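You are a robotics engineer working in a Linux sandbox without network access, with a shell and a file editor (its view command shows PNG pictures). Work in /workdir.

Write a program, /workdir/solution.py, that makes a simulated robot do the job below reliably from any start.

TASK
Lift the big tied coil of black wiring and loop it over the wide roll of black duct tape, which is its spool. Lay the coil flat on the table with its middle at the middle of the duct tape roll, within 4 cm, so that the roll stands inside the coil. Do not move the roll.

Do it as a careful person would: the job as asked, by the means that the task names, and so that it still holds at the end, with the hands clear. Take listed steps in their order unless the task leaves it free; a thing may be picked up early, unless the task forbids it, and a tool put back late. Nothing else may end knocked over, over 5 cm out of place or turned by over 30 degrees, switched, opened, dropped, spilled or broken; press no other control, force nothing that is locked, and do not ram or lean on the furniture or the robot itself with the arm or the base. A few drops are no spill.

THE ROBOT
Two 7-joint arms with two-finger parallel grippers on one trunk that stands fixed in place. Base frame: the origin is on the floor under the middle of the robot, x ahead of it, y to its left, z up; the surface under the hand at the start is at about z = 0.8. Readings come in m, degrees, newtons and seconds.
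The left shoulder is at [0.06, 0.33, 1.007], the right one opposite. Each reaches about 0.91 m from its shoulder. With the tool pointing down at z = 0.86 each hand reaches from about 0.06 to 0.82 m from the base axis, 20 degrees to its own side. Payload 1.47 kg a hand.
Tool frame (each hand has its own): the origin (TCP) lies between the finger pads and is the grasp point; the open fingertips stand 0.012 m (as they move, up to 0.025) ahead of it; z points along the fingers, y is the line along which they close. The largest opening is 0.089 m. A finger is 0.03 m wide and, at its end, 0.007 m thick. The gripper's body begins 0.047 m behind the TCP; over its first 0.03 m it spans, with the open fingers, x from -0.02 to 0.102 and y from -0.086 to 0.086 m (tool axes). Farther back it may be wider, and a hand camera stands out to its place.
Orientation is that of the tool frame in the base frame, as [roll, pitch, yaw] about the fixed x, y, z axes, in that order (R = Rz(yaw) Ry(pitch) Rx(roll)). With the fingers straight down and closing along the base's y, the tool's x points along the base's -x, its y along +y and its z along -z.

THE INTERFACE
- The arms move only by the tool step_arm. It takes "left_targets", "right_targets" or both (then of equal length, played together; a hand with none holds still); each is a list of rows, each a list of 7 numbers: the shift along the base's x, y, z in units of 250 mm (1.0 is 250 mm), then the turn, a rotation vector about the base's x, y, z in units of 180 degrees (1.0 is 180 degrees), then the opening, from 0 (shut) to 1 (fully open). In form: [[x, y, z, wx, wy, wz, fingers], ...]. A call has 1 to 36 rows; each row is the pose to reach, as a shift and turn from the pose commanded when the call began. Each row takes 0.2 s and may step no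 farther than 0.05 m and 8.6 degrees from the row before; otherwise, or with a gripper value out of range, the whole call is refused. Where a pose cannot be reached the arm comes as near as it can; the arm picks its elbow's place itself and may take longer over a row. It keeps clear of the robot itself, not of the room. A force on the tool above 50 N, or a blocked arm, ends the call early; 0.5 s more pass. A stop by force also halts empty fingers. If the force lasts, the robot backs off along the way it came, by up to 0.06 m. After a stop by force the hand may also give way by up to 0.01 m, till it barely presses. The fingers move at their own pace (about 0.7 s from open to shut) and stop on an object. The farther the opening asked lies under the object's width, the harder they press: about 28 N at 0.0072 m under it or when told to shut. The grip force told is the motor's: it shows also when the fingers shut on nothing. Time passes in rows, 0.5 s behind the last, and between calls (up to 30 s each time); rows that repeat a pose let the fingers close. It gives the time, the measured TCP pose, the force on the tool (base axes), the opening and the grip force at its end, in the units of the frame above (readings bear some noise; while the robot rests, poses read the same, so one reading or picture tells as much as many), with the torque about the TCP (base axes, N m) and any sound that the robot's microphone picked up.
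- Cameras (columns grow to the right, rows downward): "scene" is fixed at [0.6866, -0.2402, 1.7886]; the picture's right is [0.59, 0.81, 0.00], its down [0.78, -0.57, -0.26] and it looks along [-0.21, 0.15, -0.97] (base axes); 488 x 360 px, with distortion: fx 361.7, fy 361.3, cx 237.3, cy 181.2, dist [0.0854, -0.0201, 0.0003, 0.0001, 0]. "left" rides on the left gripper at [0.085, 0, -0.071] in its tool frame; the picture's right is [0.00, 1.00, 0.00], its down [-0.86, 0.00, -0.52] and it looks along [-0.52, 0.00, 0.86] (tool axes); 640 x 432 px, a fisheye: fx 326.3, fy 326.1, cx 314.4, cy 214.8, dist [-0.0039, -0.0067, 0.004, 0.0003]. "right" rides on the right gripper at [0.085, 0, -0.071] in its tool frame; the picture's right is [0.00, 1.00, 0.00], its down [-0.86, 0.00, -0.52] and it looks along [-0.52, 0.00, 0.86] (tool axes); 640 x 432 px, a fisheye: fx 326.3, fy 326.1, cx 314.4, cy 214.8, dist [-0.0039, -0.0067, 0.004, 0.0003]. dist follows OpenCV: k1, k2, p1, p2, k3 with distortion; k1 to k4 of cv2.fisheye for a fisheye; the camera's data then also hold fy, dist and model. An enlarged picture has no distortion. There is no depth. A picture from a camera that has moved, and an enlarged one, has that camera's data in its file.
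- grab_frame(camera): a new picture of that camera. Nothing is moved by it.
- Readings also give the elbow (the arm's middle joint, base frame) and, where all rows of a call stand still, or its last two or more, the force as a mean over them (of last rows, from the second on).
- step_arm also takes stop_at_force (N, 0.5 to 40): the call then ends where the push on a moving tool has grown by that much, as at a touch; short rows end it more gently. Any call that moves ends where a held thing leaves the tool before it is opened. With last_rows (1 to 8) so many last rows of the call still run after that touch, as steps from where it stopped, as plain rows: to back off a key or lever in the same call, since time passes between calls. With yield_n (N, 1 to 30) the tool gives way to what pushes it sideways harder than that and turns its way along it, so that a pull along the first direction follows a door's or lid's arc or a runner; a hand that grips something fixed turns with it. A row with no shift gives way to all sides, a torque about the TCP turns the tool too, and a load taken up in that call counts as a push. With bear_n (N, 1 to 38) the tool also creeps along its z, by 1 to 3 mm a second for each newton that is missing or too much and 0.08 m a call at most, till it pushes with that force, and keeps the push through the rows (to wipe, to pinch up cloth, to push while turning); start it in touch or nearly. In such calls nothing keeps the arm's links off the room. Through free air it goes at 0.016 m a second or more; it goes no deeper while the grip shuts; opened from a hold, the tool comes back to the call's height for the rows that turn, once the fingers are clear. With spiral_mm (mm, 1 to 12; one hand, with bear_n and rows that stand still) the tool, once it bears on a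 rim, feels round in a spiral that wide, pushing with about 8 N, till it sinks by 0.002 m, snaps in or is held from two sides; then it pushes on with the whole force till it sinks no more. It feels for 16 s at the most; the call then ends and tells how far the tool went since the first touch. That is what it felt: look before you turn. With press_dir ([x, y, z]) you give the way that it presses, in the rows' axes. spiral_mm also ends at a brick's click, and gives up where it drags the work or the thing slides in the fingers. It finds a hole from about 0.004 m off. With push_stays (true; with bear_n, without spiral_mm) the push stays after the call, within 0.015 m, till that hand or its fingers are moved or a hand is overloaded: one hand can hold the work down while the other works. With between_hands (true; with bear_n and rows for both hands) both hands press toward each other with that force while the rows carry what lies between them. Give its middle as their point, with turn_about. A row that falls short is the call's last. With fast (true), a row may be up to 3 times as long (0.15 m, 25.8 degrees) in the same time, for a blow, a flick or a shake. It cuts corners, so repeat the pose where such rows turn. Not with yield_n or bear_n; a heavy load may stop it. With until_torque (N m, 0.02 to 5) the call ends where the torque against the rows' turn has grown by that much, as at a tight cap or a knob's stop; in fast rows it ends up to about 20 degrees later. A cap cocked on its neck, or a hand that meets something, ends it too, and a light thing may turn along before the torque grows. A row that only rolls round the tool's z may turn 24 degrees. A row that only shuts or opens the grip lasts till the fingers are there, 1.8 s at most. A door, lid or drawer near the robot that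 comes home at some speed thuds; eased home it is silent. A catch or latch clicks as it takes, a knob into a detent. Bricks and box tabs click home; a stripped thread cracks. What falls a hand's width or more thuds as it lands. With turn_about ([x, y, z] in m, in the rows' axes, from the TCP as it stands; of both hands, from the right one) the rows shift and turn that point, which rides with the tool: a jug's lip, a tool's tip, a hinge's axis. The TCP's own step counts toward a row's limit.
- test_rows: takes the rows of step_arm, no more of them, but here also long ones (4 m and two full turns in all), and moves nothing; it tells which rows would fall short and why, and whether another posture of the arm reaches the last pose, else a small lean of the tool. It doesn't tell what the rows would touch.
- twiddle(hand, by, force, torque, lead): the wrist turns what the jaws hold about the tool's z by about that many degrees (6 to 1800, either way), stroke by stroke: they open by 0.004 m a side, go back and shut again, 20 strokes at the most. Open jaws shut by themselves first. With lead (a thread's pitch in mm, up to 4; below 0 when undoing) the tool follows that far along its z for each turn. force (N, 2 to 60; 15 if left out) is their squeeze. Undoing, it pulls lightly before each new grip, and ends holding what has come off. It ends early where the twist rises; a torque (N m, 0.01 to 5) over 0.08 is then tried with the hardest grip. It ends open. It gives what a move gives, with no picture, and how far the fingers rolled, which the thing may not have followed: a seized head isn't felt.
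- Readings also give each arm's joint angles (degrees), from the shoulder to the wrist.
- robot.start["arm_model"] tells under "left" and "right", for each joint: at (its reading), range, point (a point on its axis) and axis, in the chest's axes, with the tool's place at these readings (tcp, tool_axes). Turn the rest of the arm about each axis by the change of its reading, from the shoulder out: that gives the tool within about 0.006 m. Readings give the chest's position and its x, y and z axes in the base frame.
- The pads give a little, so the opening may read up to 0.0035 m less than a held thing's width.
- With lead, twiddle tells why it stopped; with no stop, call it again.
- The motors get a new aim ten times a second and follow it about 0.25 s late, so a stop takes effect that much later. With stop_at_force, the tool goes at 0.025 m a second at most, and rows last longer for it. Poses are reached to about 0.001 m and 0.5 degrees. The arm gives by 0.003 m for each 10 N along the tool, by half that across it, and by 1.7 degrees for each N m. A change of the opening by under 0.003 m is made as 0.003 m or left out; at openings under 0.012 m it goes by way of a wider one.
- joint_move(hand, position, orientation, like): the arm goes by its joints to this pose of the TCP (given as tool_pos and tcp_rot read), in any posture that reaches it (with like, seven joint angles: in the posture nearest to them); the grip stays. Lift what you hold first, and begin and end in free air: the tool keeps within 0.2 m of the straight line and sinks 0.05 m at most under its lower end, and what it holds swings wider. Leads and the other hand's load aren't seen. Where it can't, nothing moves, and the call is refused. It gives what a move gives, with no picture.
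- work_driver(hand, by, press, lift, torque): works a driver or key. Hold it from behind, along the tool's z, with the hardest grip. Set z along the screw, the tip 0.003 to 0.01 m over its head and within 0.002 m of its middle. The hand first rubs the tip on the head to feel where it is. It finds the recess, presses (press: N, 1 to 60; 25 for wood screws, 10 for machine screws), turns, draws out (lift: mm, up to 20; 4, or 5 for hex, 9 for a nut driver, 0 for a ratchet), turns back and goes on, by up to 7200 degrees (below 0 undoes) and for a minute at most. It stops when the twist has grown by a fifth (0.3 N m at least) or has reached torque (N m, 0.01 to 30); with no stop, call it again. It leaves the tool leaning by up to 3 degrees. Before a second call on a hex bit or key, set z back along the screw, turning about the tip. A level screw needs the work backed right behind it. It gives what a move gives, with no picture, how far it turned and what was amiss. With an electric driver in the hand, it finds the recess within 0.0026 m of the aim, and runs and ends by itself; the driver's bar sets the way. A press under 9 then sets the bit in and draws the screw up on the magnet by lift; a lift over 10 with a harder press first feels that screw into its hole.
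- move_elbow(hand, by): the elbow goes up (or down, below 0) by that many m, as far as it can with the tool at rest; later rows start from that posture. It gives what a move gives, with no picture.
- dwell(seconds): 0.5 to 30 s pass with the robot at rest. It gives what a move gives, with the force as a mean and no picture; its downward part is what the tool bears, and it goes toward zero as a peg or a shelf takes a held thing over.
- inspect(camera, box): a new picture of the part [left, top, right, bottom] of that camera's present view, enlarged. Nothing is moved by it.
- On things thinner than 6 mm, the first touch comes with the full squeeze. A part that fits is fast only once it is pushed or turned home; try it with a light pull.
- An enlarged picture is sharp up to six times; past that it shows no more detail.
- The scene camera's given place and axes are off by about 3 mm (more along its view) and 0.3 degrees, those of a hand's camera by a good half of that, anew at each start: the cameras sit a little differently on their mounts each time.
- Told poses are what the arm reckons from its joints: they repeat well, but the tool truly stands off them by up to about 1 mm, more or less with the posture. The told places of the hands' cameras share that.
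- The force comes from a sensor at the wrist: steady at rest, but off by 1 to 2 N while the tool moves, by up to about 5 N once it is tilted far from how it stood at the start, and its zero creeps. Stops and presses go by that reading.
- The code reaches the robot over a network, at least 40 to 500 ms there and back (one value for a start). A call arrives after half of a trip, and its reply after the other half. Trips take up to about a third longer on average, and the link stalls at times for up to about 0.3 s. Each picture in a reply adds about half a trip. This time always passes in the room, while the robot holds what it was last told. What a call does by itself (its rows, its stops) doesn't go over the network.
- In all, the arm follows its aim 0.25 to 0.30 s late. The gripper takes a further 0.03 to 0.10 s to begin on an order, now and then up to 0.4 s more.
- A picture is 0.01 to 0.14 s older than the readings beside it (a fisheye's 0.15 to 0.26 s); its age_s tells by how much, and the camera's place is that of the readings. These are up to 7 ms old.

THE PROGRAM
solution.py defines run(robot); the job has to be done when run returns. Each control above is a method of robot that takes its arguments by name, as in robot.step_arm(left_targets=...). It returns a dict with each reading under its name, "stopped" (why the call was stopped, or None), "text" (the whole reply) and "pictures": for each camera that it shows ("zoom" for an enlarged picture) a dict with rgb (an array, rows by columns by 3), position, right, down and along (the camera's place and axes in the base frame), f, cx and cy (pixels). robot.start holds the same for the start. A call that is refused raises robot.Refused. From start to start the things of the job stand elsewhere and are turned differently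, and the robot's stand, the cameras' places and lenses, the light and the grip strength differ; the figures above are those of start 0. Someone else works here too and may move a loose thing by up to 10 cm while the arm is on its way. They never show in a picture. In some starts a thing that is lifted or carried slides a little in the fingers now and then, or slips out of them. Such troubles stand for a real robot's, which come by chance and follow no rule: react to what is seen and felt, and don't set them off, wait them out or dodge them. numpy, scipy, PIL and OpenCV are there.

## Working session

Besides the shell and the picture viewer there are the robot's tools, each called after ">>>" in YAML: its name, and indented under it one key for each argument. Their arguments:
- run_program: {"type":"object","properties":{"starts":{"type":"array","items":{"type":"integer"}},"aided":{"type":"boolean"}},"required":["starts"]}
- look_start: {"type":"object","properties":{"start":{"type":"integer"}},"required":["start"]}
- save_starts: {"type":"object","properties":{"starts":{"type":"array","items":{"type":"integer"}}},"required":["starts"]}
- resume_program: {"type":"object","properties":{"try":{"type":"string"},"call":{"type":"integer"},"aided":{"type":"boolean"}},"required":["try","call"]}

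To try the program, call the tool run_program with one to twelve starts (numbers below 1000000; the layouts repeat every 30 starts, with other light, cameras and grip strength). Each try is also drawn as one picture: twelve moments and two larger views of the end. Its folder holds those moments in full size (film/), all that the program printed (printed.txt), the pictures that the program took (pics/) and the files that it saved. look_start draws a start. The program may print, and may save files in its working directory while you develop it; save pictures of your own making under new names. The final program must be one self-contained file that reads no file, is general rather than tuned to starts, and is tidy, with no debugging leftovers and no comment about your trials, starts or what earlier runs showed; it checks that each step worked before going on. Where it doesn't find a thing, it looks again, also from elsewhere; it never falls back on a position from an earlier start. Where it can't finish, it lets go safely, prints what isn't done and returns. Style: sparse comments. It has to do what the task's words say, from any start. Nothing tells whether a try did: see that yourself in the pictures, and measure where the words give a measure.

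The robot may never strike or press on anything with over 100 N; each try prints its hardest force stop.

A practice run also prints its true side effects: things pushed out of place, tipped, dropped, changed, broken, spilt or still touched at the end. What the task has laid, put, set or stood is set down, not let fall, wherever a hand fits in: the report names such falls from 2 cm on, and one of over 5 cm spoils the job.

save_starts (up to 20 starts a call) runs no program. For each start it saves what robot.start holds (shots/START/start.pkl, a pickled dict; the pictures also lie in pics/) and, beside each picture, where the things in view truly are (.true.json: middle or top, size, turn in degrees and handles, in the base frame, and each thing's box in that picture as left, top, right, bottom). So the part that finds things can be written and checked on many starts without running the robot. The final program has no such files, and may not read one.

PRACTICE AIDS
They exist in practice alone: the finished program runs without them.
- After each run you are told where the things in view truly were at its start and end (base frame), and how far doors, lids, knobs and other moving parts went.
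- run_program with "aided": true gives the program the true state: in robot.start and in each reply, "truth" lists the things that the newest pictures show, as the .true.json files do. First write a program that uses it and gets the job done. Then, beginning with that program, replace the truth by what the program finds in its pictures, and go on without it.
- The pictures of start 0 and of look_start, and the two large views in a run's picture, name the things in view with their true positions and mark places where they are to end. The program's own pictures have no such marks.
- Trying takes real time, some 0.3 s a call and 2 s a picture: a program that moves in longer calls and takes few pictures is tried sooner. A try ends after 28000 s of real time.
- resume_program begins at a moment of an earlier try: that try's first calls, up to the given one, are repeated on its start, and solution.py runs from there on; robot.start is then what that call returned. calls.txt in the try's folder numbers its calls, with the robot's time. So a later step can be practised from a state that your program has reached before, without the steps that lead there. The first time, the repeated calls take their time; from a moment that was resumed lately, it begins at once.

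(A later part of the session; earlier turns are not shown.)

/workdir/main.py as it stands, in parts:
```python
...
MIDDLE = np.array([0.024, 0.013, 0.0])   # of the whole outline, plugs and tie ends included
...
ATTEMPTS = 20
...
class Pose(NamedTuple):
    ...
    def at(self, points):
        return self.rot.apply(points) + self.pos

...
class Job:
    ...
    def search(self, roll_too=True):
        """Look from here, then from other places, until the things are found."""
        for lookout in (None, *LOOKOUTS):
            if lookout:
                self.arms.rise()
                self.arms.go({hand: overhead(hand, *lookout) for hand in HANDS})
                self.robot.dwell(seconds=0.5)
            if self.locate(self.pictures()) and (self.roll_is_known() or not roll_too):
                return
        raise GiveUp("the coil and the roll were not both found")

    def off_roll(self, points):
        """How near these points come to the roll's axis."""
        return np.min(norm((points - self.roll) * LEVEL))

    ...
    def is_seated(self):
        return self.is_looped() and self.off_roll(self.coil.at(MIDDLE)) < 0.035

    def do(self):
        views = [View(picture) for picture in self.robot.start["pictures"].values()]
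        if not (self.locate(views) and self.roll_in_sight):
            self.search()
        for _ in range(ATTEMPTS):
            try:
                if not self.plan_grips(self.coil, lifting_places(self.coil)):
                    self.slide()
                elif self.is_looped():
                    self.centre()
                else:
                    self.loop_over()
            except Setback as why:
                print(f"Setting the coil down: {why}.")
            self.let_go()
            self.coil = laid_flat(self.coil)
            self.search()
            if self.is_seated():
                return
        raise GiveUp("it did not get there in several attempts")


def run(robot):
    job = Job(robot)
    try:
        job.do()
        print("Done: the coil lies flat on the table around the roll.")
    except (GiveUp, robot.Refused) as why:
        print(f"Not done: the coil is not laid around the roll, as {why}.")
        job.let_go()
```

>>> run_program:
  starts: [7,20,23,24]
  aided: true

```text
start 7: the program ran to its end; ended at 101 s after 71 calls; force stops 0; side effects: none; picture: runs/014_start7/film.png
truly, at the start (base frame, m): wiring loom middle [0.716, -0.043, 0.818], turned -1.0 degrees; table edge strip top [0.42, -0.4, 0.8], turned -90.0 degrees; duct tape middle [0.465, -0.003, 0.824], turned -90.0 degrees; clip jaw lever middle [0.685, -0.26, 0.804], turned to -0.0 degrees (shut 0.0, open 26.0); crocodile clip middle [0.685, -0.273, 0.804], turned -90.0 degrees; clip jaw lever middle [0.719, -0.254, 0.804], turned to -0.0 degrees (shut 0.0, open 26.0); crocodile clip middle [0.726, -0.263, 0.804], turned -90.0 degrees; two-clip lead middle [0.704, -0.373, 0.802]; A15 big round plug middle [0.744, -0.286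, 0.809], turned 5.0 degrees; two-clip lead middle [0.711, -0.375, 0.803]; kit tray middle [0.74, 0.37, 0.817], turned -90.0 degrees
truly, at the end (base frame, m): wiring loom middle [0.457, 0.026, 0.818], turned 1.0 degrees; table edge strip top [0.42, -0.4, 0.8], turned -90.0 degrees; duct tape middle [0.462, -0.003, 0.824], turned -88.0 degrees; kit tray middle [0.74, 0.37, 0.817], turned -90.0 degrees; clip jaw lever middle [0.685, -0.26, 0.804], turned to -0.0 degrees (shut 0.0, open 26.0); clip jaw lever middle [0.719, -0.254, 0.804], turned to -0.0 degrees (shut 0.0, open 26.0); crocodile clip middle [0.685, -0.273, 0.804], turned -90.0 degrees; crocodile clip middle [0.726, -0.263, 0.804], turned -90.0 degrees
truly, parts that move: clip jaw lever turns from 0 (shut) to 26 (open) degrees: -0 at the start, -0 to -0 on the way, -0 at the end; clip jaw lever turns from 0 (shut) to 26 (open) degrees: -0 at the start, -0 to -0 on the way, -0 at the end
SCENARIO drop [('left', 0.07)]
Setting the coil down: made to slip.
Setting the coil down: the left hand has no hold on the coil.
done

start 20: the program ran to its end; ended at 80 s after 69 calls; force stops 0; side effects: none; picture: runs/014_start20/film.png
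truly, at the start (base frame, m): wiring loom middle [0.693, -0.01, 0.818], turned 89.0 degrees; table edge strip top [0.37, -0.4, 0.8], turned -90.0 degrees; duct tape middle [0.448, -0.005, 0.824], turned -90.0 degrees; clip jaw lever middle [0.635, -0.26, 0.804], turned to -0.0 degrees (shut 0.0, open 26.0); crocodile clip middle [0.635, -0.273, 0.804], turned -90.0 degrees; clip jaw lever middle [0.669, -0.254, 0.804], turned to -0.0 degrees (shut 0.0, open 26.0)
truly, at the end (base frame, m): wiring loom middle [0.419, -0.008, 0.818], turned 85.0 degrees; table edge strip top [0.37, -0.4, 0.8], turned -90.0 degrees; duct tape middle [0.446, -0.005, 0.824], turned -92.0 degrees; clip jaw lever middle [0.635, -0.26, 0.804], turned to -0.0 degrees (shut 0.0, open 26.0); crocodile clip middle [0.635, -0.273, 0.804], turned -90.0 degrees; clip jaw lever middle [0.669, -0.254, 0.804], turned to -0.0 degrees (shut 0.0, open 26.0); crocodile clip middle [0.676, -0.263, 0.804], turned -90.0 degrees; A15 big round plug middle [0.694, -0.286, 0.809], turned 5.0 degrees; A14 big round plug middle [0.72, -0.289, 0.809], turned -1.0 degrees; two-clip lead middle [0.654, -0.373, 0.802]; sensor lead housing middle [0.743, -0.304, 0.807], turned -4.0 degrees; two-clip lead middle [0.661, -0.375, 0.803]; A12 grey plug middle [0.768, -0.293, 0.807], turned 20.0 degrees; A15 unit injector lead middle [0.695, -0.379, 0.804]; A11 pale grey plug middle [0.797, -0.279, 0.807], turned 29.0 degrees; A14 unit pump lead middle [0.727, -0.378, 0.804]
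truly, parts that move: clip jaw lever turns from 0 (shut) to 26 (open) degrees: -0 at the start, -0 to -0 on the way, -0 at the end; clip jaw lever turns from 0 (shut) to 26 (open) degrees: -0 at the start, -0 to -0 on the way, -0 at the end; clip jaw lever turns from 0 (shut) to 26 (open) degrees: -0 at the start, -0 to -0 on the way, -0 at the end
SCENARIO drop [('right', 0.12), ('left', 0.0)]
Setting the coil down: made to slip.
Setting the coil down: made to slip.
done

start 23: the program ran to its end; ended at 68 s after 47 calls; force stops 0; side effects: none; picture: runs/014_start23/film.png
truly, at the start (base frame, m): wiring loom middle [0.675, 0.009, 0.818], turned 90.0 degrees; table edge strip top [0.37, -0.35, 0.8], turned -90.0 degrees; duct tape middle [0.436, 0.068, 0.824], turned -90.0 degrees; clip jaw lever middle [0.635, -0.21, 0.804], turned to -0.0 degrees (shut 0.0, open 26.0); crocodile clip middle [0.635, -0.223, 0.804], turned -90.0 degrees; clip jaw lever middle [0.67, -0.204, 0.804], turned to -0.0 degrees (shut 0.0, open 26.0); crocodile clip middle [0.676, -0.213, 0.804], turned -90.0 degrees
truly, at the end (base frame, m): wiring loom middle [0.409, 0.064, 0.818], turned 90.0 degrees; table edge strip top [0.37, -0.35, 0.8], turned -90.0 degrees; duct tape middle [0.436, 0.068, 0.824], turned -90.0 degrees; clip jaw lever middle [0.635, -0.21, 0.804], turned to -0.0 degrees (shut 0.0, open 26.0); crocodile clip middle [0.635, -0.223, 0.804], turned -90.0 degrees; clip jaw lever middle [0.67, -0.204, 0.804], turned to -0.0 degrees (shut 0.0, open 26.0); crocodile clip middle [0.676, -0.213, 0.804], turned -90.0 degrees; A15 big round plug middle [0.694, -0.236, 0.809], turned 5.0 degrees; A14 big round plug middle [0.72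, -0.239, 0.809], turned -1.0 degrees; sensor lead housing middle [0.743, -0.254, 0.807], turned -4.0 degrees; A12 grey plug middle [0.768, -0.243, 0.807], turned 20.0 degrees; two-clip lead middle [0.654, -0.323, 0.802]; two-clip lead middle [0.661, -0.325, 0.803]; A11 pale grey plug middle [0.797, -0.229, 0.807], turned 29.0 degrees; A15 unit injector lead middle [0.695, -0.329, 0.804]; A14 unit pump lead middle [0.727, -0.328, 0.804]
truly, parts that move: clip jaw lever turns from 0 (shut) to 26 (open) degrees: -0 at the start, -0 to -0 on the way, -0 at the end; clip jaw lever turns from 0 (shut) to 26 (open) degrees: -0 at the start, -0 to -0 on the way, -0 at the end; clip jaw lever turns from 0 (shut) to 26 (open) degrees: -0 at the start, -0 to -0 on the way, -0 at the end
SCENARIO roll [2, [0.09, 0.04, 0]]
done

start 24: the program ran to its end; ended at 155 s after 103 calls; force stops 0; side effects: none; picture: runs/014_start24/film.png
truly, at the start (base frame, m): wiring loom middle [0.7, 0.005, 0.818], turned -90.0 degrees; table edge strip top [0.37, -0.35, 0.8], turned -90.0 degrees; duct tape middle [0.424, -0.182, 0.824], turned -90.0 degrees; crocodile clip middle [0.635, -0.223, 0.804], turned -90.0 degrees; two-clip lead middle [0.654, -0.323, 0.802]; clip jaw lever middle [0.635, -0.21, 0.804], turned to -0.0 degrees (shut 0.0, open 26.0); two-clip lead middle [0.661, -0.325, 0.803]; two-clip lead housing middle [0.651, -0.434, 0.808], turned -179.0 degrees; clip jaw lever middle [0.67, -0.204, 0.804], turned to -0.0 degrees (shut 0.0, open 26.0); crocodile clip middle [0.676, -0.213, 0.804], turned -90.0 degrees; A15 unit injector lead middle [0.695, -0.329, 0.804]; A15 big round plug middle [0.694, -0.236, 0.809], turned 5.0 degrees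; A15 lead housing middle [0.687, -0.428, 0.808], turned -180.0 degrees; A14 unit pump lead middle [0.727, -0.328, 0.804]; A14 big round plug middle [0.72, -0.239, 0.809], turned -1.0 degrees; sensor lead middle [0.738, -0.349, 0.804]
truly, at the end (base frame, m): wiring loom middle [0.453, -0.179, 0.818], turned -94.0 degrees; table edge strip top [0.37, -0.35, 0.8], turned -90.0 degrees; duct tape middle [0.424, -0.182, 0.824], turned -90.0 degrees; crocodile clip middle [0.635, -0.223, 0.804], turned -90.0 degrees; two-clip lead middle [0.654, -0.323, 0.802]; clip jaw lever middle [0.635, -0.21, 0.804], turned to -0.0 degrees (shut 0.0, open 26.0); two-clip lead middle [0.661, -0.325, 0.803]; clip jaw lever middle [0.67, -0.204, 0.804], turned to -0.0 degrees (shut 0.0, open 26.0); crocodile clip middle [0.676, -0.213, 0.804], turned -90.0 degrees; A15 unit injector lead middle [0.695, -0.329, 0.804]; A15 big round plug middle [0.694, -0.236, 0.809], turned 5.0 degrees; two-clip lead housing middle [0.651, -0.434, 0.808], turned -179.0 degrees; A14 big round plug middle [0.72, -0.239, 0.809], turned -1.0 degrees; A14 unit pump lead middle [0.727, -0.328, 0.804]; A15 lead housing middle [0.687, -0.428, 0.808], turned -180.0 degrees; sensor lead housing middle [0.743, -0.254, 0.807], turned -4.0 degrees
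truly, parts that move: clip jaw lever turns from 0 (shut) to 26 (open) degrees: -0 at the start, -0 to -0 on the way, -0 at the end; clip jaw lever turns from 0 (shut) to 26 (open) degrees: -0 at the start, -0 to -0 on the way, -0 at the end
SCENARIO roll [2, [0.0, 0.1, 0]]
Setting the coil down: the left hand has no hold on the coil.
Setting the coil down: the left hand has no hold on the coil.
Setting the coil down: the left hand has no hold on the coil.
Setting the coil down: the right hand has no hold on the coil.
done
```

```bash
cd /workdir && grep -h -B1 "left the" runs/014_start{24,7}/log.txt | sed 's/in row/r/; s/: the held thing left.*/ LOST/' | cut -c1-200; grep -h "SEE" runs/014_start23/log.txt | cut -c1-100;  grep -h "SHORT" runs/01[34]*/log.txt | cut -c1-110; for s in 7 20 23 24; do grep -o ' g2[0-9]\| g3[0-9]\| g1[0-9]' runs/014_start$s/log.txt | head -4 | tr -d '\n'; echo; done
```

```text
  SEE held coil [699.7   6.6 884.5] hd -0.1 tilt 1.7 roll [422.9 -84.2] HIDDEN share 0.54 0.00 ERR coil [-0.3 -0.4  3.5] roll [-1.1 97.8] yaw 0.0 tilt 1 KIN [-1.  -0.6  5. ]
#18 t30.9 [521.8  91.8 892. ] F[0.1 0.3 0.1] w0.0 g20 | [ 703.  -123.8  894.8] F[0.3 -0.3 -0.6] w0.0 g20 T[0.643 -0.019 0.818] y0 t0 R[0.424 -0.182] y-90 r 10 (right hand) LOST
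--
#34 t52.9 [537.8  91.3 824.9] F[1.6 -0.8 1.3] w26.4 g28 | [ 718.  -126.5  825.1] F[1.6 -1.0 1.4] w24.4 g28 T[0.643 -0.019 0.818] y0 t0 R[0.424 -0.182] y-90   
#35 t54.6 [537.1  91.8 881.4] F[0.1 0.2 -0.4] w0.0 g22 | [ 717.5 -126.3  881.1] F[-0.7 -0.1 -5.1] w23.6 g27 T[0.647 -0.016 0.849] y-3 t11 R[0.424 -0.182] y-90 r 6 (left hand) LOST
--
#52 t79.3 [545.5  98.1 825.1] F[1.6 -0.4 2.3] w26.4 g28 | [ 717.  -126.2  825. ] F[-0.8 -0.1 1.4] w24.4 g27 T[0.646 -0.016 0.818] y-2 t0 R[0.424 -0.182] y-90   
#53 t81.2 [545.2  97.6 881.9] F[0.0 0.1 0.1] w0.0 g23 | [ 716.3 -127.4  881.9] F[-0.8 -0.5 -5.1] w23.6 g28 T[0.651 -0.015 0.849] y-5 t11 R[0.424 -0.182] y-90 r 6 (left hand) LOST
--
#70 t106.1 [555.2 103.6 825. ] F[-1.5 0.7 3.4] w26.4 g28 | [ 715.9 -128.8  824.9] F[-1.0 0.7 0.8] w24.0 g28 T[0.65 -0.015 0.818] y-4 t0 R[0.424 -0.182] y-90   
#71 t108.0 [554.6 104.5 891. ] F[0.1 0.8 -4.9] w25.6 g28 | [ 716.8 -129.7  894. ] F[-0.2 0.2 -0.1] w0.0 g22 T[0.65 -0.012 0.848] y-4 t14 R[0.424 -0.182] y-90 r 6 (right hand) LOST
--
#37 t57.6 [612.8  89.9 826.6] F[1.3 2.6 1.9] w23.2 g28 | [389.3 -81.4 876.6] F[-3.4 -2.5 1.8] w26.4 g28 T[0.503 0.021 0.85] y88 t11 R[0.463 -0.005] y-88   
#38 t59.3 [610.   88.5 885.4] F[0.2 -0.1 -0.1] w0.0 g21 | [384.  -81.2 884.5] F[1.3 -1.2 -1.0] w24.3 g28 T[0.497 0.024 0.85] y90 t12 R[0.462 -0.005] y-88 r 5 (left hand) LOST
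  SEE coil [674.    6.9 818. ] hd 179.6 tilt 0.0 roll [435.8  65.6] share 0.98 1.00 ERR coil [-1.  -
  SEE coil [674.3  10.6 818. ] hd 179.8 tilt 0.0 roll [435.5  68.1] share 0.68 1.00 ERR coil [-0.7  
  SEE coil [691.2  20.1 818. ] hd 179.7 tilt 0.0 roll [434.9  67. ] share 0.76 1.00 ERR coil [-0.8  
  SEE coil [690.6  19.9 818. ] hd 179.9 tilt 0.0 roll [434.9  68.2] share 0.92 0.78 ERR coil [-1.4  
  SEE held coil [689.3  21.  884.3] hd 179.9 tilt 0.9 roll [436.2  66.7] share 0.48 0.78 ERR coil [-
  SEE held coil [389.2  52.3 887. ] hd 179.3 tilt 0.4 roll [435.4  69.3] share 0.84 1.00 ERR coil [-
  SEE coil [407.2  66.7 818. ] hd 179.9 tilt 0.0 roll [435.5  68.7] share 1.00 1.00 ERR coil [-1.8  
#9 t18.6 [565.6 154.6 970.4] F[0.1 -0.1 -0.3] w48.0 | [745.6 -63.6 959.3] F[0.2 0.1 -0.1] w48.0 T[0.7 0.005 0.
#13 t24.0 [822.7  86.2 831.5] F[-1.4 -1.2 -3.3] w27.3 g28 | [ 380.3 -459.9 1060. ] F[0.2 -1.3 0.4] w88.9 g0 T[
#16 t27.5 [820.7  87.3 883.3] F[-0.1 -0.2 -0.1] w38.7 g0 | [ 380.2 -460.  1060. ] F[0.4 -1.2 0.4] w88.9 g0 T[0
 g28 g28 g28 g28
 g28 g28 g28 g28
 g28 g28 g28 g28
 g28 g28 g28 g28
```

```bash
cd /workdir && python3 - <<'EOF'
s=open('main.py').read()
s=s.replace('''                self.robot.dwell(seconds=0.5)
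            if self.locate''','''            self.robot.dwell(seconds=0.5)
            if self.locate''')
s=s.replace('''            self.search()
        for _ in range(ATTEMPTS):''','''            self.search()
        roll_at_first = self.roll
        for _ in range(ATTEMPTS):''')
s=s.replace('''            if self.is_seated():
                return
''','''            if self.is_seated():
                print("Done: the coil lies flat around the roll, their middles "
                      f"{100 * self.off_roll(self.coil.at(MIDDLE)):.1f} cm apart.")
                if self.off_roll(roll_at_first) > 0.01:
                    print(f"The roll stands {100 * self.off_roll(roll_at_first):.1f} cm from where it was.")
                return
''')
s=s.replace('''        job.do()
        print("Done: the coil lies flat on the table around the roll.")
''','''        job.do()
''')
open('main.py','w').write(s)
EOF
cp main.py solution.py; python3 -m pyflakes solution.py 2>&1 | head; awk 'length>110{print FILENAME": "FNR": "length}' solution.py; sed -n 1,56p solution.py; wc -l solution.py
```

```text
python3.13: No module named pyflakes
solution.py: 302: 114
solution.py: 311: 113
"""Loop the tied wiring coil over the duct tape roll, carrying it level in both hands."""
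from typing import NamedTuple

import cv2
import numpy as np
from scipy.interpolate import CubicSpline
from scipy.ndimage import gaussian_filter1d, uniform_filter1d
from scipy.spatial.transform import Rotation

HANDS = ("left", "right")
SIDE = {"left": 1, "right": -1}
UP = np.array([0.0, 0.0, 1.0])
LEVEL = np.array([1.0, 1.0, 0.0])
TABLE = 0.8

ROLL_RADIUS, ROLL_HEIGHT, CORE_RADIUS = 0.0575, 0.048, 0.0411

# The coil's shape in its own frame: the origin is under the ring's middle, bearings are in degrees.
RING_RADIUS = CubicSpline(
    np.arange(0, 361, 15),
    np.array([131, 128, 128, 131, 137, 143, 147.5, 150, 149.4, 145, 138.7, 132, 126.2, 121.8,
              120.6, 124, 129.4, 136.1, 142.5, 142.6, 140.2, 139.2, 138, 135, 131]) / 1000,
    bc_type="periodic")
RING_WIDTH = ([105, 135, 200, 237, 275, 320], [0.023, 0.026, 0.026, 0.023, 0.034, 0.023])
TAILS = np.array([[112, 70, 70, 56, 67, 58, 40, -3, -37, -37, 10, -8, 10, 66, 120, 142],
                  [-55, -38, -60, -60, 20, 66, 78, 78, 95, 119, 118, 170, 186, 152, 78, 0],
                  [0] * 16]).T / 1000
ALL_BEARINGS = np.arange(0.0, 360, 10)
BARE_BEARINGS = np.r_[112:232:4, 244:324:4].astype(float)
TIE_BEARINGS, TIE_HEIGHT = np.array([102.4, 236.9, 331.3]), 0.0172
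GRIP_BEARINGS = (123.0, 316.0)           # tight beside two ties, with the weight between them
SLIDE_BEARINGS = np.r_[123:219:12, 250:317:11].astype(float)
MIDDLE = np.array([0.024, 0.013, 0.0])   # of the whole outline, plugs and tie ends included
SEAT = np.array([-0.005, 0.009, 0.0])    # as near to the middle as the plugs let the roll stand
ENTRY = np.array([-0.022, -0.002, 0.0])  # where the opening is widest

# How far a fit may be expected to shift (m) and turn (rad) the coil.
FREE = (0.03, 0.03, 0.03, 0.2, 0.2, 0.2)
FLAT = (0.03, 0.03, 1e-5, 1e-5, 1e-5, 0.2)
HELD = (0.003, 0.003, 0.004, 0.04, 0.04, 0.02)

CELL = 0.004
AREA = np.stack(np.meshgrid(np.arange(0.0, 1.2, CELL), np.arange(-0.7, 0.7, CELL), [0.0],
                            indexing="ij"), -1)[:, :, 0]

FULL_OPENING, OPENING = 0.089, 0.048
FINGERTIP, FINGER_HALF_WIDTH, KNUCKLE = 0.0245, 0.015, 0.04
WRIST_BEHIND, WRIST_ASIDE, ARM_LENGTH = 0.247, 0.076, 0.638
MOST_LEAN = 43
HOVER = 0.07
CLEAR = TABLE + 0.17
ASIDE = (0.38, 0.46, 50)
LOOKOUTS = ((0.55, 0.24, 70), (0.42, 0.26, 50), ASIDE, (0.66, 0.24, 50))
ATTEMPTS = 20


689 solution.py
```

```bash
cd /workdir && cmp main.py solution.py && cat -n solution.py | sed -n 1,360p
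```

```text
     1	"""Loop the tied wiring coil over the duct tape roll, carrying it level in both hands."""
     2	from typing import NamedTuple
     3	
     4	import cv2
     5	import numpy as np
     6	from scipy.interpolate import CubicSpline
     7	from scipy.ndimage import gaussian_filter1d, uniform_filter1d
     8	from scipy.spatial.transform import Rotation
     9	
    10	HANDS = ("left", "right")
    11	SIDE = {"left": 1, "right": -1}
    12	UP = np.array([0.0, 0.0, 1.0])
    13	LEVEL = np.array([1.0, 1.0, 0.0])
    14	TABLE = 0.8
    15	
    16	ROLL_RADIUS, ROLL_HEIGHT, CORE_RADIUS = 0.0575, 0.048, 0.0411
    17	
    18	# The coil's shape in its own frame: the origin is under the ring's middle, bearings are in degrees.
    19	RING_RADIUS = CubicSpline(
    20	    np.arange(0, 361, 15),
    21	    np.array([131, 128, 128, 131, 137, 143, 147.5, 150, 149.4, 145, 138.7, 132, 126.2, 121.8,
    22	              120.6, 124, 129.4, 136.1, 142.5, 142.6, 140.2, 139.2, 138, 135, 131]) / 1000,
    23	    bc_type="periodic")
    24	RING_WIDTH = ([105, 135, 200, 237, 275, 320], [0.023, 0.026, 0.026, 0.023, 0.034, 0.023])
    25	TAILS = np.array([[112, 70, 70, 56, 67, 58, 40, -3, -37, -37, 10, -8, 10, 66, 120, 142],
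    26	                  [-55, -38, -60, -60, 20, 66, 78, 78, 95, 119, 118, 170, 186, 152, 78, 0],
    27	                  [0] * 16]).T / 1000
    28	ALL_BEARINGS = np.arange(0.0, 360, 10)
    29	BARE_BEARINGS = np.r_[112:232:4, 244:324:4].astype(float)
    30	TIE_BEARINGS, TIE_HEIGHT = np.array([102.4, 236.9, 331.3]), 0.0172
    31	GRIP_BEARINGS = (123.0, 316.0)           # tight beside two ties, with the weight between them
    32	SLIDE_BEARINGS = np.r_[123:219:12, 250:317:11].astype(float)
    33	MIDDLE = np.array([0.024, 0.013, 0.0])   # of the whole outline, plugs and tie ends included
    34	SEAT = np.array([-0.005, 0.009, 0.0])    # as near to the middle as the plugs let the roll stand
    35	ENTRY = np.array([-0.022, -0.002, 0.0])  # where the opening is widest
    36	
    37	# How far a fit may be expected to shift (m) and turn (rad) the coil.
    38	FREE = (0.03, 0.03, 0.03, 0.2, 0.2, 0.2)
    39	FLAT = (0.03, 0.03, 1e-5, 1e-5, 1e-5, 0.2)
    40	HELD = (0.003, 0.003, 0.004, 0.04, 0.04, 0.02)
    41	
    42	CELL = 0.004
    43	AREA = np.stack(np.meshgrid(np.arange(0.0, 1.2, CELL), np.arange(-0.7, 0.7, CELL), [0.0],
    44	                            indexing="ij"), -1)[:, :, 0]
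    45	
    46	FULL_OPENING, OPENING = 0.089, 0.048
    47	FINGERTIP, FINGER_HALF_WIDTH, KNUCKLE = 0.0245, 0.015, 0.04
    48	WRIST_BEHIND, WRIST_ASIDE, ARM_LENGTH = 0.247, 0.076, 0.638
    49	MOST_LEAN = 43
    50	HOVER = 0.07
    51	CLEAR = TABLE + 0.17
    52	ASIDE = (0.38, 0.46, 50)
    53	LOOKOUTS = ((0.55, 0.24, 70), (0.42, 0.26, 50), ASIDE, (0.66, 0.24, 50))
    54	ATTEMPTS = 20
    55	
    56	
    57	class Setback(Exception):
    58	    """A step failed; the coil is set down and taken up anew."""
    59	
    60	
    61	class GiveUp(Exception):
    62	    """The job cannot be finished."""
    63	
    64	
    65	class Pose(NamedTuple):
    66	    pos: np.ndarray
    67	    rot: Rotation
    68	
    69	    def at(self, points):
    70	        return self.rot.apply(points) + self.pos
    71	
    72	    def shifted(self, by):
    73	        return Pose(self.pos + by, self.rot)
    74	
    75	    def carried(self, old, new):
    76	        """This pose after riding along with a frame that goes from old to new."""
    77	        turn = new.rot * old.rot.inv()
    78	        return Pose(new.pos + turn.apply(self.pos - old.pos), turn * self.rot)
    79	
    80	    @property
    81	    def heading(self):
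    82	        return bearing(self.rot.apply([1.0, 0.0, 0.0]))
    83	
    84	    @property
    85	    def tilt(self):
    86	        return np.degrees(np.arccos(np.clip(self.rot.apply(UP)[2], -1, 1)))
    87	
    88	
    89	class Fit(NamedTuple):
    90	    coil: Pose
    91	    roll: np.ndarray
    92	    coil_share: float  # of its outline that some view confirms
    93	    roll_share: float
    94	    support: int       # marks confirmed, over all views
    95	
    96	
    97	def norm(v):
    98	    return np.linalg.norm(v, axis=-1)
    99	
   100	
   101	def unit(v):
   102	    return v / norm(v)[..., None]
   103	
   104	
   105	def bearing(v):
   106	    return np.degrees(np.arctan2(v[1], v[0]))
   107	
   108	
   109	def wrap(degrees):
   110	    return (degrees + 180) % 360 - 180
   111	
   112	
   113	def about(axis, degrees):
   114	    return Rotation.from_euler(axis, degrees, degrees=True)
   115	
   116	
   117	def outward(bearings):
   118	    a = np.radians(bearings)
   119	    return np.stack([np.cos(a), np.sin(a), np.zeros_like(a)], -1)
   120	
   121	
   122	def ring_point(bearings):
   123	    return outward(bearings) * RING_RADIUS(bearings)[..., None]
   124	
   125	
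   126	def ring_tangent(bearings):
   127	    return unit(ring_point(bearings + 4) - ring_point(bearings - 4))
   128	
   129	
   130	def outline():
   131	    return np.r_[ring_point(ALL_BEARINGS), TAILS]
   132	
   133	
   134	def laid_flat(coil):
   135	    return Pose(coil.pos * LEVEL + TABLE * UP, about("z", coil.heading))
   136	
   137	
   138	def lies_flat(coil):
   139	    return coil.tilt < 1
   140	
   141	
   142	def lifting_places(coil):
   143	    return dict(zip(HANDS, sorted(GRIP_BEARINGS, key=lambda where: -coil.at(ring_point(where))[1])))
   144	
   145	
   146	def lowest_point(coil):
   147	    return coil.at(ring_point(ALL_BEARINGS))[:, 2].min()
   148	
   149	
   150	# ---------------------------------------------------------------- seeing
   151	
   152	class View:
   153	    """A picture that is read at points of the base frame, with the table's colour as white."""
   154	
   155	    def __init__(self, picture):
   156	        self.picture = picture
   157	        self.place = np.asarray(picture["position"], float)
   158	        self.axes = np.array([picture[k] for k in ("right", "down", "along")], float)
   159	        self.fisheye = picture.get("model") == "fisheye"
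   160	        self.mount_error = np.array([4, 4, 6, 5, 5, 5]) / (2000 if self.fisheye else 1000)
   161	        self.rgb = np.asarray(picture["rgb"], np.float32)
   162	        pixels = self.rgb[::4, ::4].reshape(-1, 3)
   163	        ranked = pixels[np.argsort(pixels.min(1))]
   164	        self.rgb = self.rgb / (ranked[len(ranked) // 2:len(ranked) * 3 // 4].mean(0) + 1)
   165	
   166	    def project(self, points):
   167	        pic = self.picture
   168	        x, y, z = np.moveaxis((points - self.place) @ self.axes.T, -1, 0)
   169	        k = np.zeros(5) if pic.get("dist") is None else pic["dist"]
   170	        aside = np.hypot(x, y) + 1e-9
   171	        angle = np.arctan2(aside, z)
   172	        if self.fisheye:
   173	            radius = angle * np.polyval([k[3], k[2], k[1], k[0], 1], angle ** 2)
   174	        else:
   175	            radius = np.tan(np.minimum(angle, 1.0))
   176	            radius = radius * np.polyval([k[4], k[1], k[0], 1], radius ** 2)
   177	        u = pic["cx"] + pic["f"] * radius * x / aside
   178	        v = pic["cy"] + pic.get("fy", pic["f"]) * radius * y / aside
   179	        height, width = self.rgb.shape[:2]
   180	        return u, v, (angle < 1.0) & (u >= 0) & (u <= width - 1) & (v >= 0) & (v <= height - 1)
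   181	
   182	    def colours(self, points):
   183	        u, v, shown = self.project(points)
   184	        return cv2.remap(self.rgb, u.astype("f4"), v.astype("f4"), cv2.INTER_LINEAR), shown
   185	
   186	
   187	def darkness_map(views, height):
   188	    total = np.zeros(AREA.shape[:2], np.float32)
   189	    for view in views:
   190	        rgb, shown = view.colours(AREA + height * UP)
   191	        total += shown * np.clip((0.7 - rgb.max(-1)) / 0.35, 0, 1)
   192	    return total
   193	
   194	
   195	def best_matches(dark, shapes, count):
   196	    """Places, and the index of the shape, where a dark shape with a light margin fits best."""
   197	    scores = []
   198	    for shape in shapes:
   199	        margin = cv2.dilate(shape, cv2.getStructuringElement(cv2.MORPH_ELLIPSE, (11, 11))) - shape
   200	        kernel = shape / shape.sum() - margin / margin.sum()
   201	        scores.append(cv2.filter2D(dark, -1, kernel, borderType=cv2.BORDER_CONSTANT))
   202	    score, which = np.max(scores, 0), np.argmax(scores, 0)
   203	    for _ in range(count):
   204	        cell = np.unravel_index(score.argmax(), score.shape)
   205	        yield AREA[cell], which[cell]
   206	        score[norm(AREA - AREA[cell]) < 0.02] = -np.inf
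   207	
   208	
   209	def coil_shape(heading):
   210	    def cells(points):
   211	        return [np.round(about("z", heading).apply(points)[:, 1::-1] / CELL + 55).astype("i4")]
   212	
   213	    shape = np.zeros((111, 111), np.uint8)
   214	    cv2.polylines(shape, cells(ring_point(ALL_BEARINGS)), True, 1, 5)
   215	    cv2.fillPoly(shape, cells(TAILS), 1)
   216	    return shape.astype("f4")
   217	
   218	
   219	def roll_shape():
   220	    radius = np.hypot(*np.mgrid[-22:23, -22:23]) * CELL
   221	    return ((radius > CORE_RADIUS) & (radius < ROLL_RADIUS)).astype("f4")
   222	
   223	
   224	def bundle_marks(view, coil, search):
   225	    """Points on the bare bundle, the way across it in this view, and how far off it is seen."""
   226	    step = 0.0005
   227	    points = coil.at(ring_point(BARE_BEARINGS))
   228	    along = coil.rot.apply(ring_tangent(BARE_BEARINGS))
   229	    up = coil.rot.apply(UP)
   230	    across = unit(np.cross(along, points - view.place))
   231	
   232	    # The bundle is a mound of strands: its outline is made by the outer and the top ones.
   233	    strand = 0.0035
   234	    foot = np.interp(BARE_BEARINGS, *RING_WIDTH) / 2 - strand
   235	    out, high = np.sum(across * np.cross(along, up), 1), across @ up
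   236	    corners = np.array([s * half * out + z * high
   237	                        for s in (-1, 1) for half, z in ((foot, 0.0035), (0.004, 0.014))])
   238	    width = np.ptp(corners, axis=0) + 2 * strand
   239	    points = points + across * ((corners.max(0) + corners.min(0)) / 2)[:, None]
   240	
   241	    offsets = np.arange(-search - 0.028, search + 0.028, step)
   242	    rgb, shown = view.colours(points[:, None] + across[:, None] * offsets[:, None])
   243	    greys = np.where(shown, rgb.mean(-1), 0)
   244	    centres = np.flatnonzero(np.abs(offsets) < search)
   245	    misses = np.full(len(points), np.nan)
   246	    for i, grey in enumerate(greys):
   247	        half = int(width[i] / 2 / step)
   248	        flank = half + 12
   249	        inside, beside = uniform_filter1d(grey, 2 * half - 10), uniform_filter1d(grey, 7)
   250	        light = np.minimum(beside[centres - flank], beside[centres + flank])
   251	        c = centres[np.argmax(light - inside[centres])]
   252	        span = slice(c - flank, c + flank + 1)
   253	        sides = beside[[c - flank, c + flank]]
   254	        if sides.min() < max(0.4, 1.7 * inside[c]) or not shown[i, span].all():
   255	            continue
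   256	        dark = offsets[span][grey[span] < 0.6 * inside[c] + 0.4 * np.linspace(*sides, 2 * flank + 1)]
   257	        if len(dark) and abs(dark[-1] - dark[0] - width[i]) < 0.006:
   258	            misses[i] = (dark[0] + dark[-1]) / 2
   259	    return points, across, misses
   260	
   261	
   262	def tie_marks(view, coil, search):
   263	    """The same for the white ties, which show how the coil is turned."""
   264	    bearings = np.repeat(TIE_BEARINGS, 5)
   265	    lanes = np.tile(np.linspace(-0.004, 0.004, 5), len(TIE_BEARINGS))
   266	    band = np.cross(ring_tangent(bearings), UP)
   267	    points = coil.at(ring_point(bearings) + band * lanes[:, None] + TIE_HEIGHT * UP)
   268	    along = coil.rot.apply(ring_tangent(bearings))
   269	    across = unit(np.cross(coil.rot.apply(band), points - view.place))
   270	    offsets = np.arange(-search - 0.008, search + 0.008, 0.0005)
   271	    rgb, shown = view.colours(points[:, None] + along[:, None] * offsets[:, None])
   272	    white = gaussian_filter1d(rgb.min(-1), 3, axis=1)
   273	    beside = np.maximum(white[:, :-32], white[:, 32:])
   274	    i, peak = np.arange(len(points)), (white[:, 16:-16] - beside).argmax(1)
   275	    good = shown.all(1) & (beside[i, peak] < 0.45) & (white[i, peak + 16] > beside[i, peak] + 0.15)
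   276	    return points, across, np.where(good, offsets[peak + 16] * np.sum(across * along, 1), np.nan)
   277	
   278	
   279	def core_marks(view, roll, search):
   280	    """The same for the edge between the roll's tan core and its black tape."""
   281	    radial = outward(ALL_BEARINGS)
   282	    points = roll + ROLL_HEIGHT * UP + CORE_RADIUS * radial
   283	    across = unit(np.cross(np.cross(UP, radial), view.place - points))
   284	    offsets = np.arange(-search - 0.006, search + 0.006, 0.00025)
   285	    rgb, shown = view.colours(points[:, None] + radial[:, None] * offsets[:, None])
   286	    tan = uniform_filter1d(rgb[..., 0] - rgb[..., 2], 8, axis=1)
   287	    slope = gaussian_filter1d(2 * rgb[..., 0] - rgb[..., 2], 3, axis=1, order=1)
   288	    i, edge = np.arange(len(points)), slope[:, 24:-24].argmin(1) + 24
   289	    inner, outer = (i, edge - 6), (i, edge + 20)
   290	    good = (shown[inner] & shown[outer] & (tan[inner] > np.maximum(tan[outer], 0) + 0.06)
   291	            & (rgb[outer].max(-1) < 0.6) & (rgb[inner][:, 1] > 0.55 * rgb[inner][:, 0]))
   292	    return points, across, np.where(good, offsets[edge] * np.sum(across * radial, 1), np.nan)
   293	
   294	
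   295	def fit(views, coil, roll, searches=(0.024, 0.024, 0.016, 0.01, 0.006), freedom=FREE):
   296	    """Refine the coil's pose and the roll's place (either may be None) with the cameras' errors."""
   297	    spread = np.concatenate([freedom, [0.03] * 2] + [view.mount_error for view in views])
   298	    so_far = np.zeros(len(spread))
   299	    for search in searches:
   300	        rows, misses, marks = [], [], []
   301	        for n, view in enumerate(views):
   302	            for kind, (thing, finder) in enumerate(((coil, bundle_marks), (roll, core_marks), (coil, tie_marks))):
   303	                if thing is None:
   304	                    continue
   305	                points, across, miss = finder(view, thing, search + 2 * view.mount_error[0])
   306	                row = np.zeros((len(points), len(spread)))
   307	                if thing is coil:
   308	                    row[:, :3], row[:, 3:6] = across, np.cross(points - coil.pos, across)
   309	                else:
   310	                    row[:, 6:8] = across[:, :2]
   311	                row[:, 8 + 6 * n:14 + 6 * n] = np.c_[across @ view.axes.T, np.cross(points - view.place, across)]
   312	                found = np.flatnonzero(np.isfinite(miss))
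   313	                rows.append(row[found])
   314	                misses.append(miss[found])
   315	                marks.append(np.c_[np.full(len(found), kind), found])
   316	        rows, misses, marks = map(np.concatenate, (rows, misses, marks))
   317	        left_over = np.zeros(len(misses))
   318	        for scale in np.geomspace(search / 2, search / 5, 8):
   319	            weighted = rows.T / (1 + (left_over / scale) ** 2) ** 2 / (search / 4) ** 2
   320	            change = np.linalg.solve(weighted @ rows + np.diag(spread ** -2.0),
   321	                                     weighted @ misses - so_far / spread ** 2)
   322	            left_over = misses - rows @ change
   323	        so_far[:8] += change[:8]
   324	        if coil is not None:
   325	            coil = Pose(coil.pos + change[:3], Rotation.from_rotvec(change[3:6]) * coil.rot)
   326	        if roll is not None:
   327	            roll = roll + [*change[6:8], 0]
   328	    confirmed = marks[np.abs(left_over) < 0.0015]
   329	    kinds = np.unique(confirmed, axis=0)[:, 0]
   330	    return Fit(coil, roll, sum(kinds == 0) / len(BARE_BEARINGS), sum(kinds == 1) / len(ALL_BEARINGS),
   331	               len(confirmed))
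   332	
   333	
   334	def find_coil(views, guess):
   335	    """The coil at rest: flat on the table, or propped up on something."""
   336	    headings = np.arange(0, 360, 6)
   337	    shapes = [coil_shape(heading) for heading in headings]
   338	    starts = [] if guess is None else [guess]
   339	    for height in (TABLE, TABLE + 0.03):
   340	        for place, k in best_matches(darkness_map(views, height + 0.008), shapes, 2):
   341	            starts.append(Pose(place + height * UP, about("z", headings[k])))
   342	    free = [fit(views, start, None) for start in starts]
   343	    flat = [fit(views, laid_flat(start), None, freedom=FLAT) for start in starts]
   344	    propped = [f for f in free if 5 < f.coil.tilt < 35 and abs(lowest_point(f.coil) - TABLE) < 0.015]
   345	    best = max(flat + propped, key=lambda f: f.support * (1.1 if lies_flat(f.coil) else 1))
   346	    return best.coil if best.coil_share >= 0.45 else None
   347	
   348	
   349	def find_roll(views, guess):
   350	    dark = darkness_map(views, TABLE + ROLL_HEIGHT)
   351	    starts = [] if guess is None else [guess]
   352	    starts += [place + TABLE * UP for place, _ in best_matches(dark, [roll_shape()], 12)]
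   353	    fits = [fit(views, None, start, (0.012, 0.008, 0.004)) for start in starts]
   354	    best = max(fits, key=lambda f: f.support)
   355	    return best.roll if best.roll_share >= 0.55 else None
   356	
   357	
   358	# ---------------------------------------------------------------- moving
   359	
   360	def hand_rotation(heading, lean):
```

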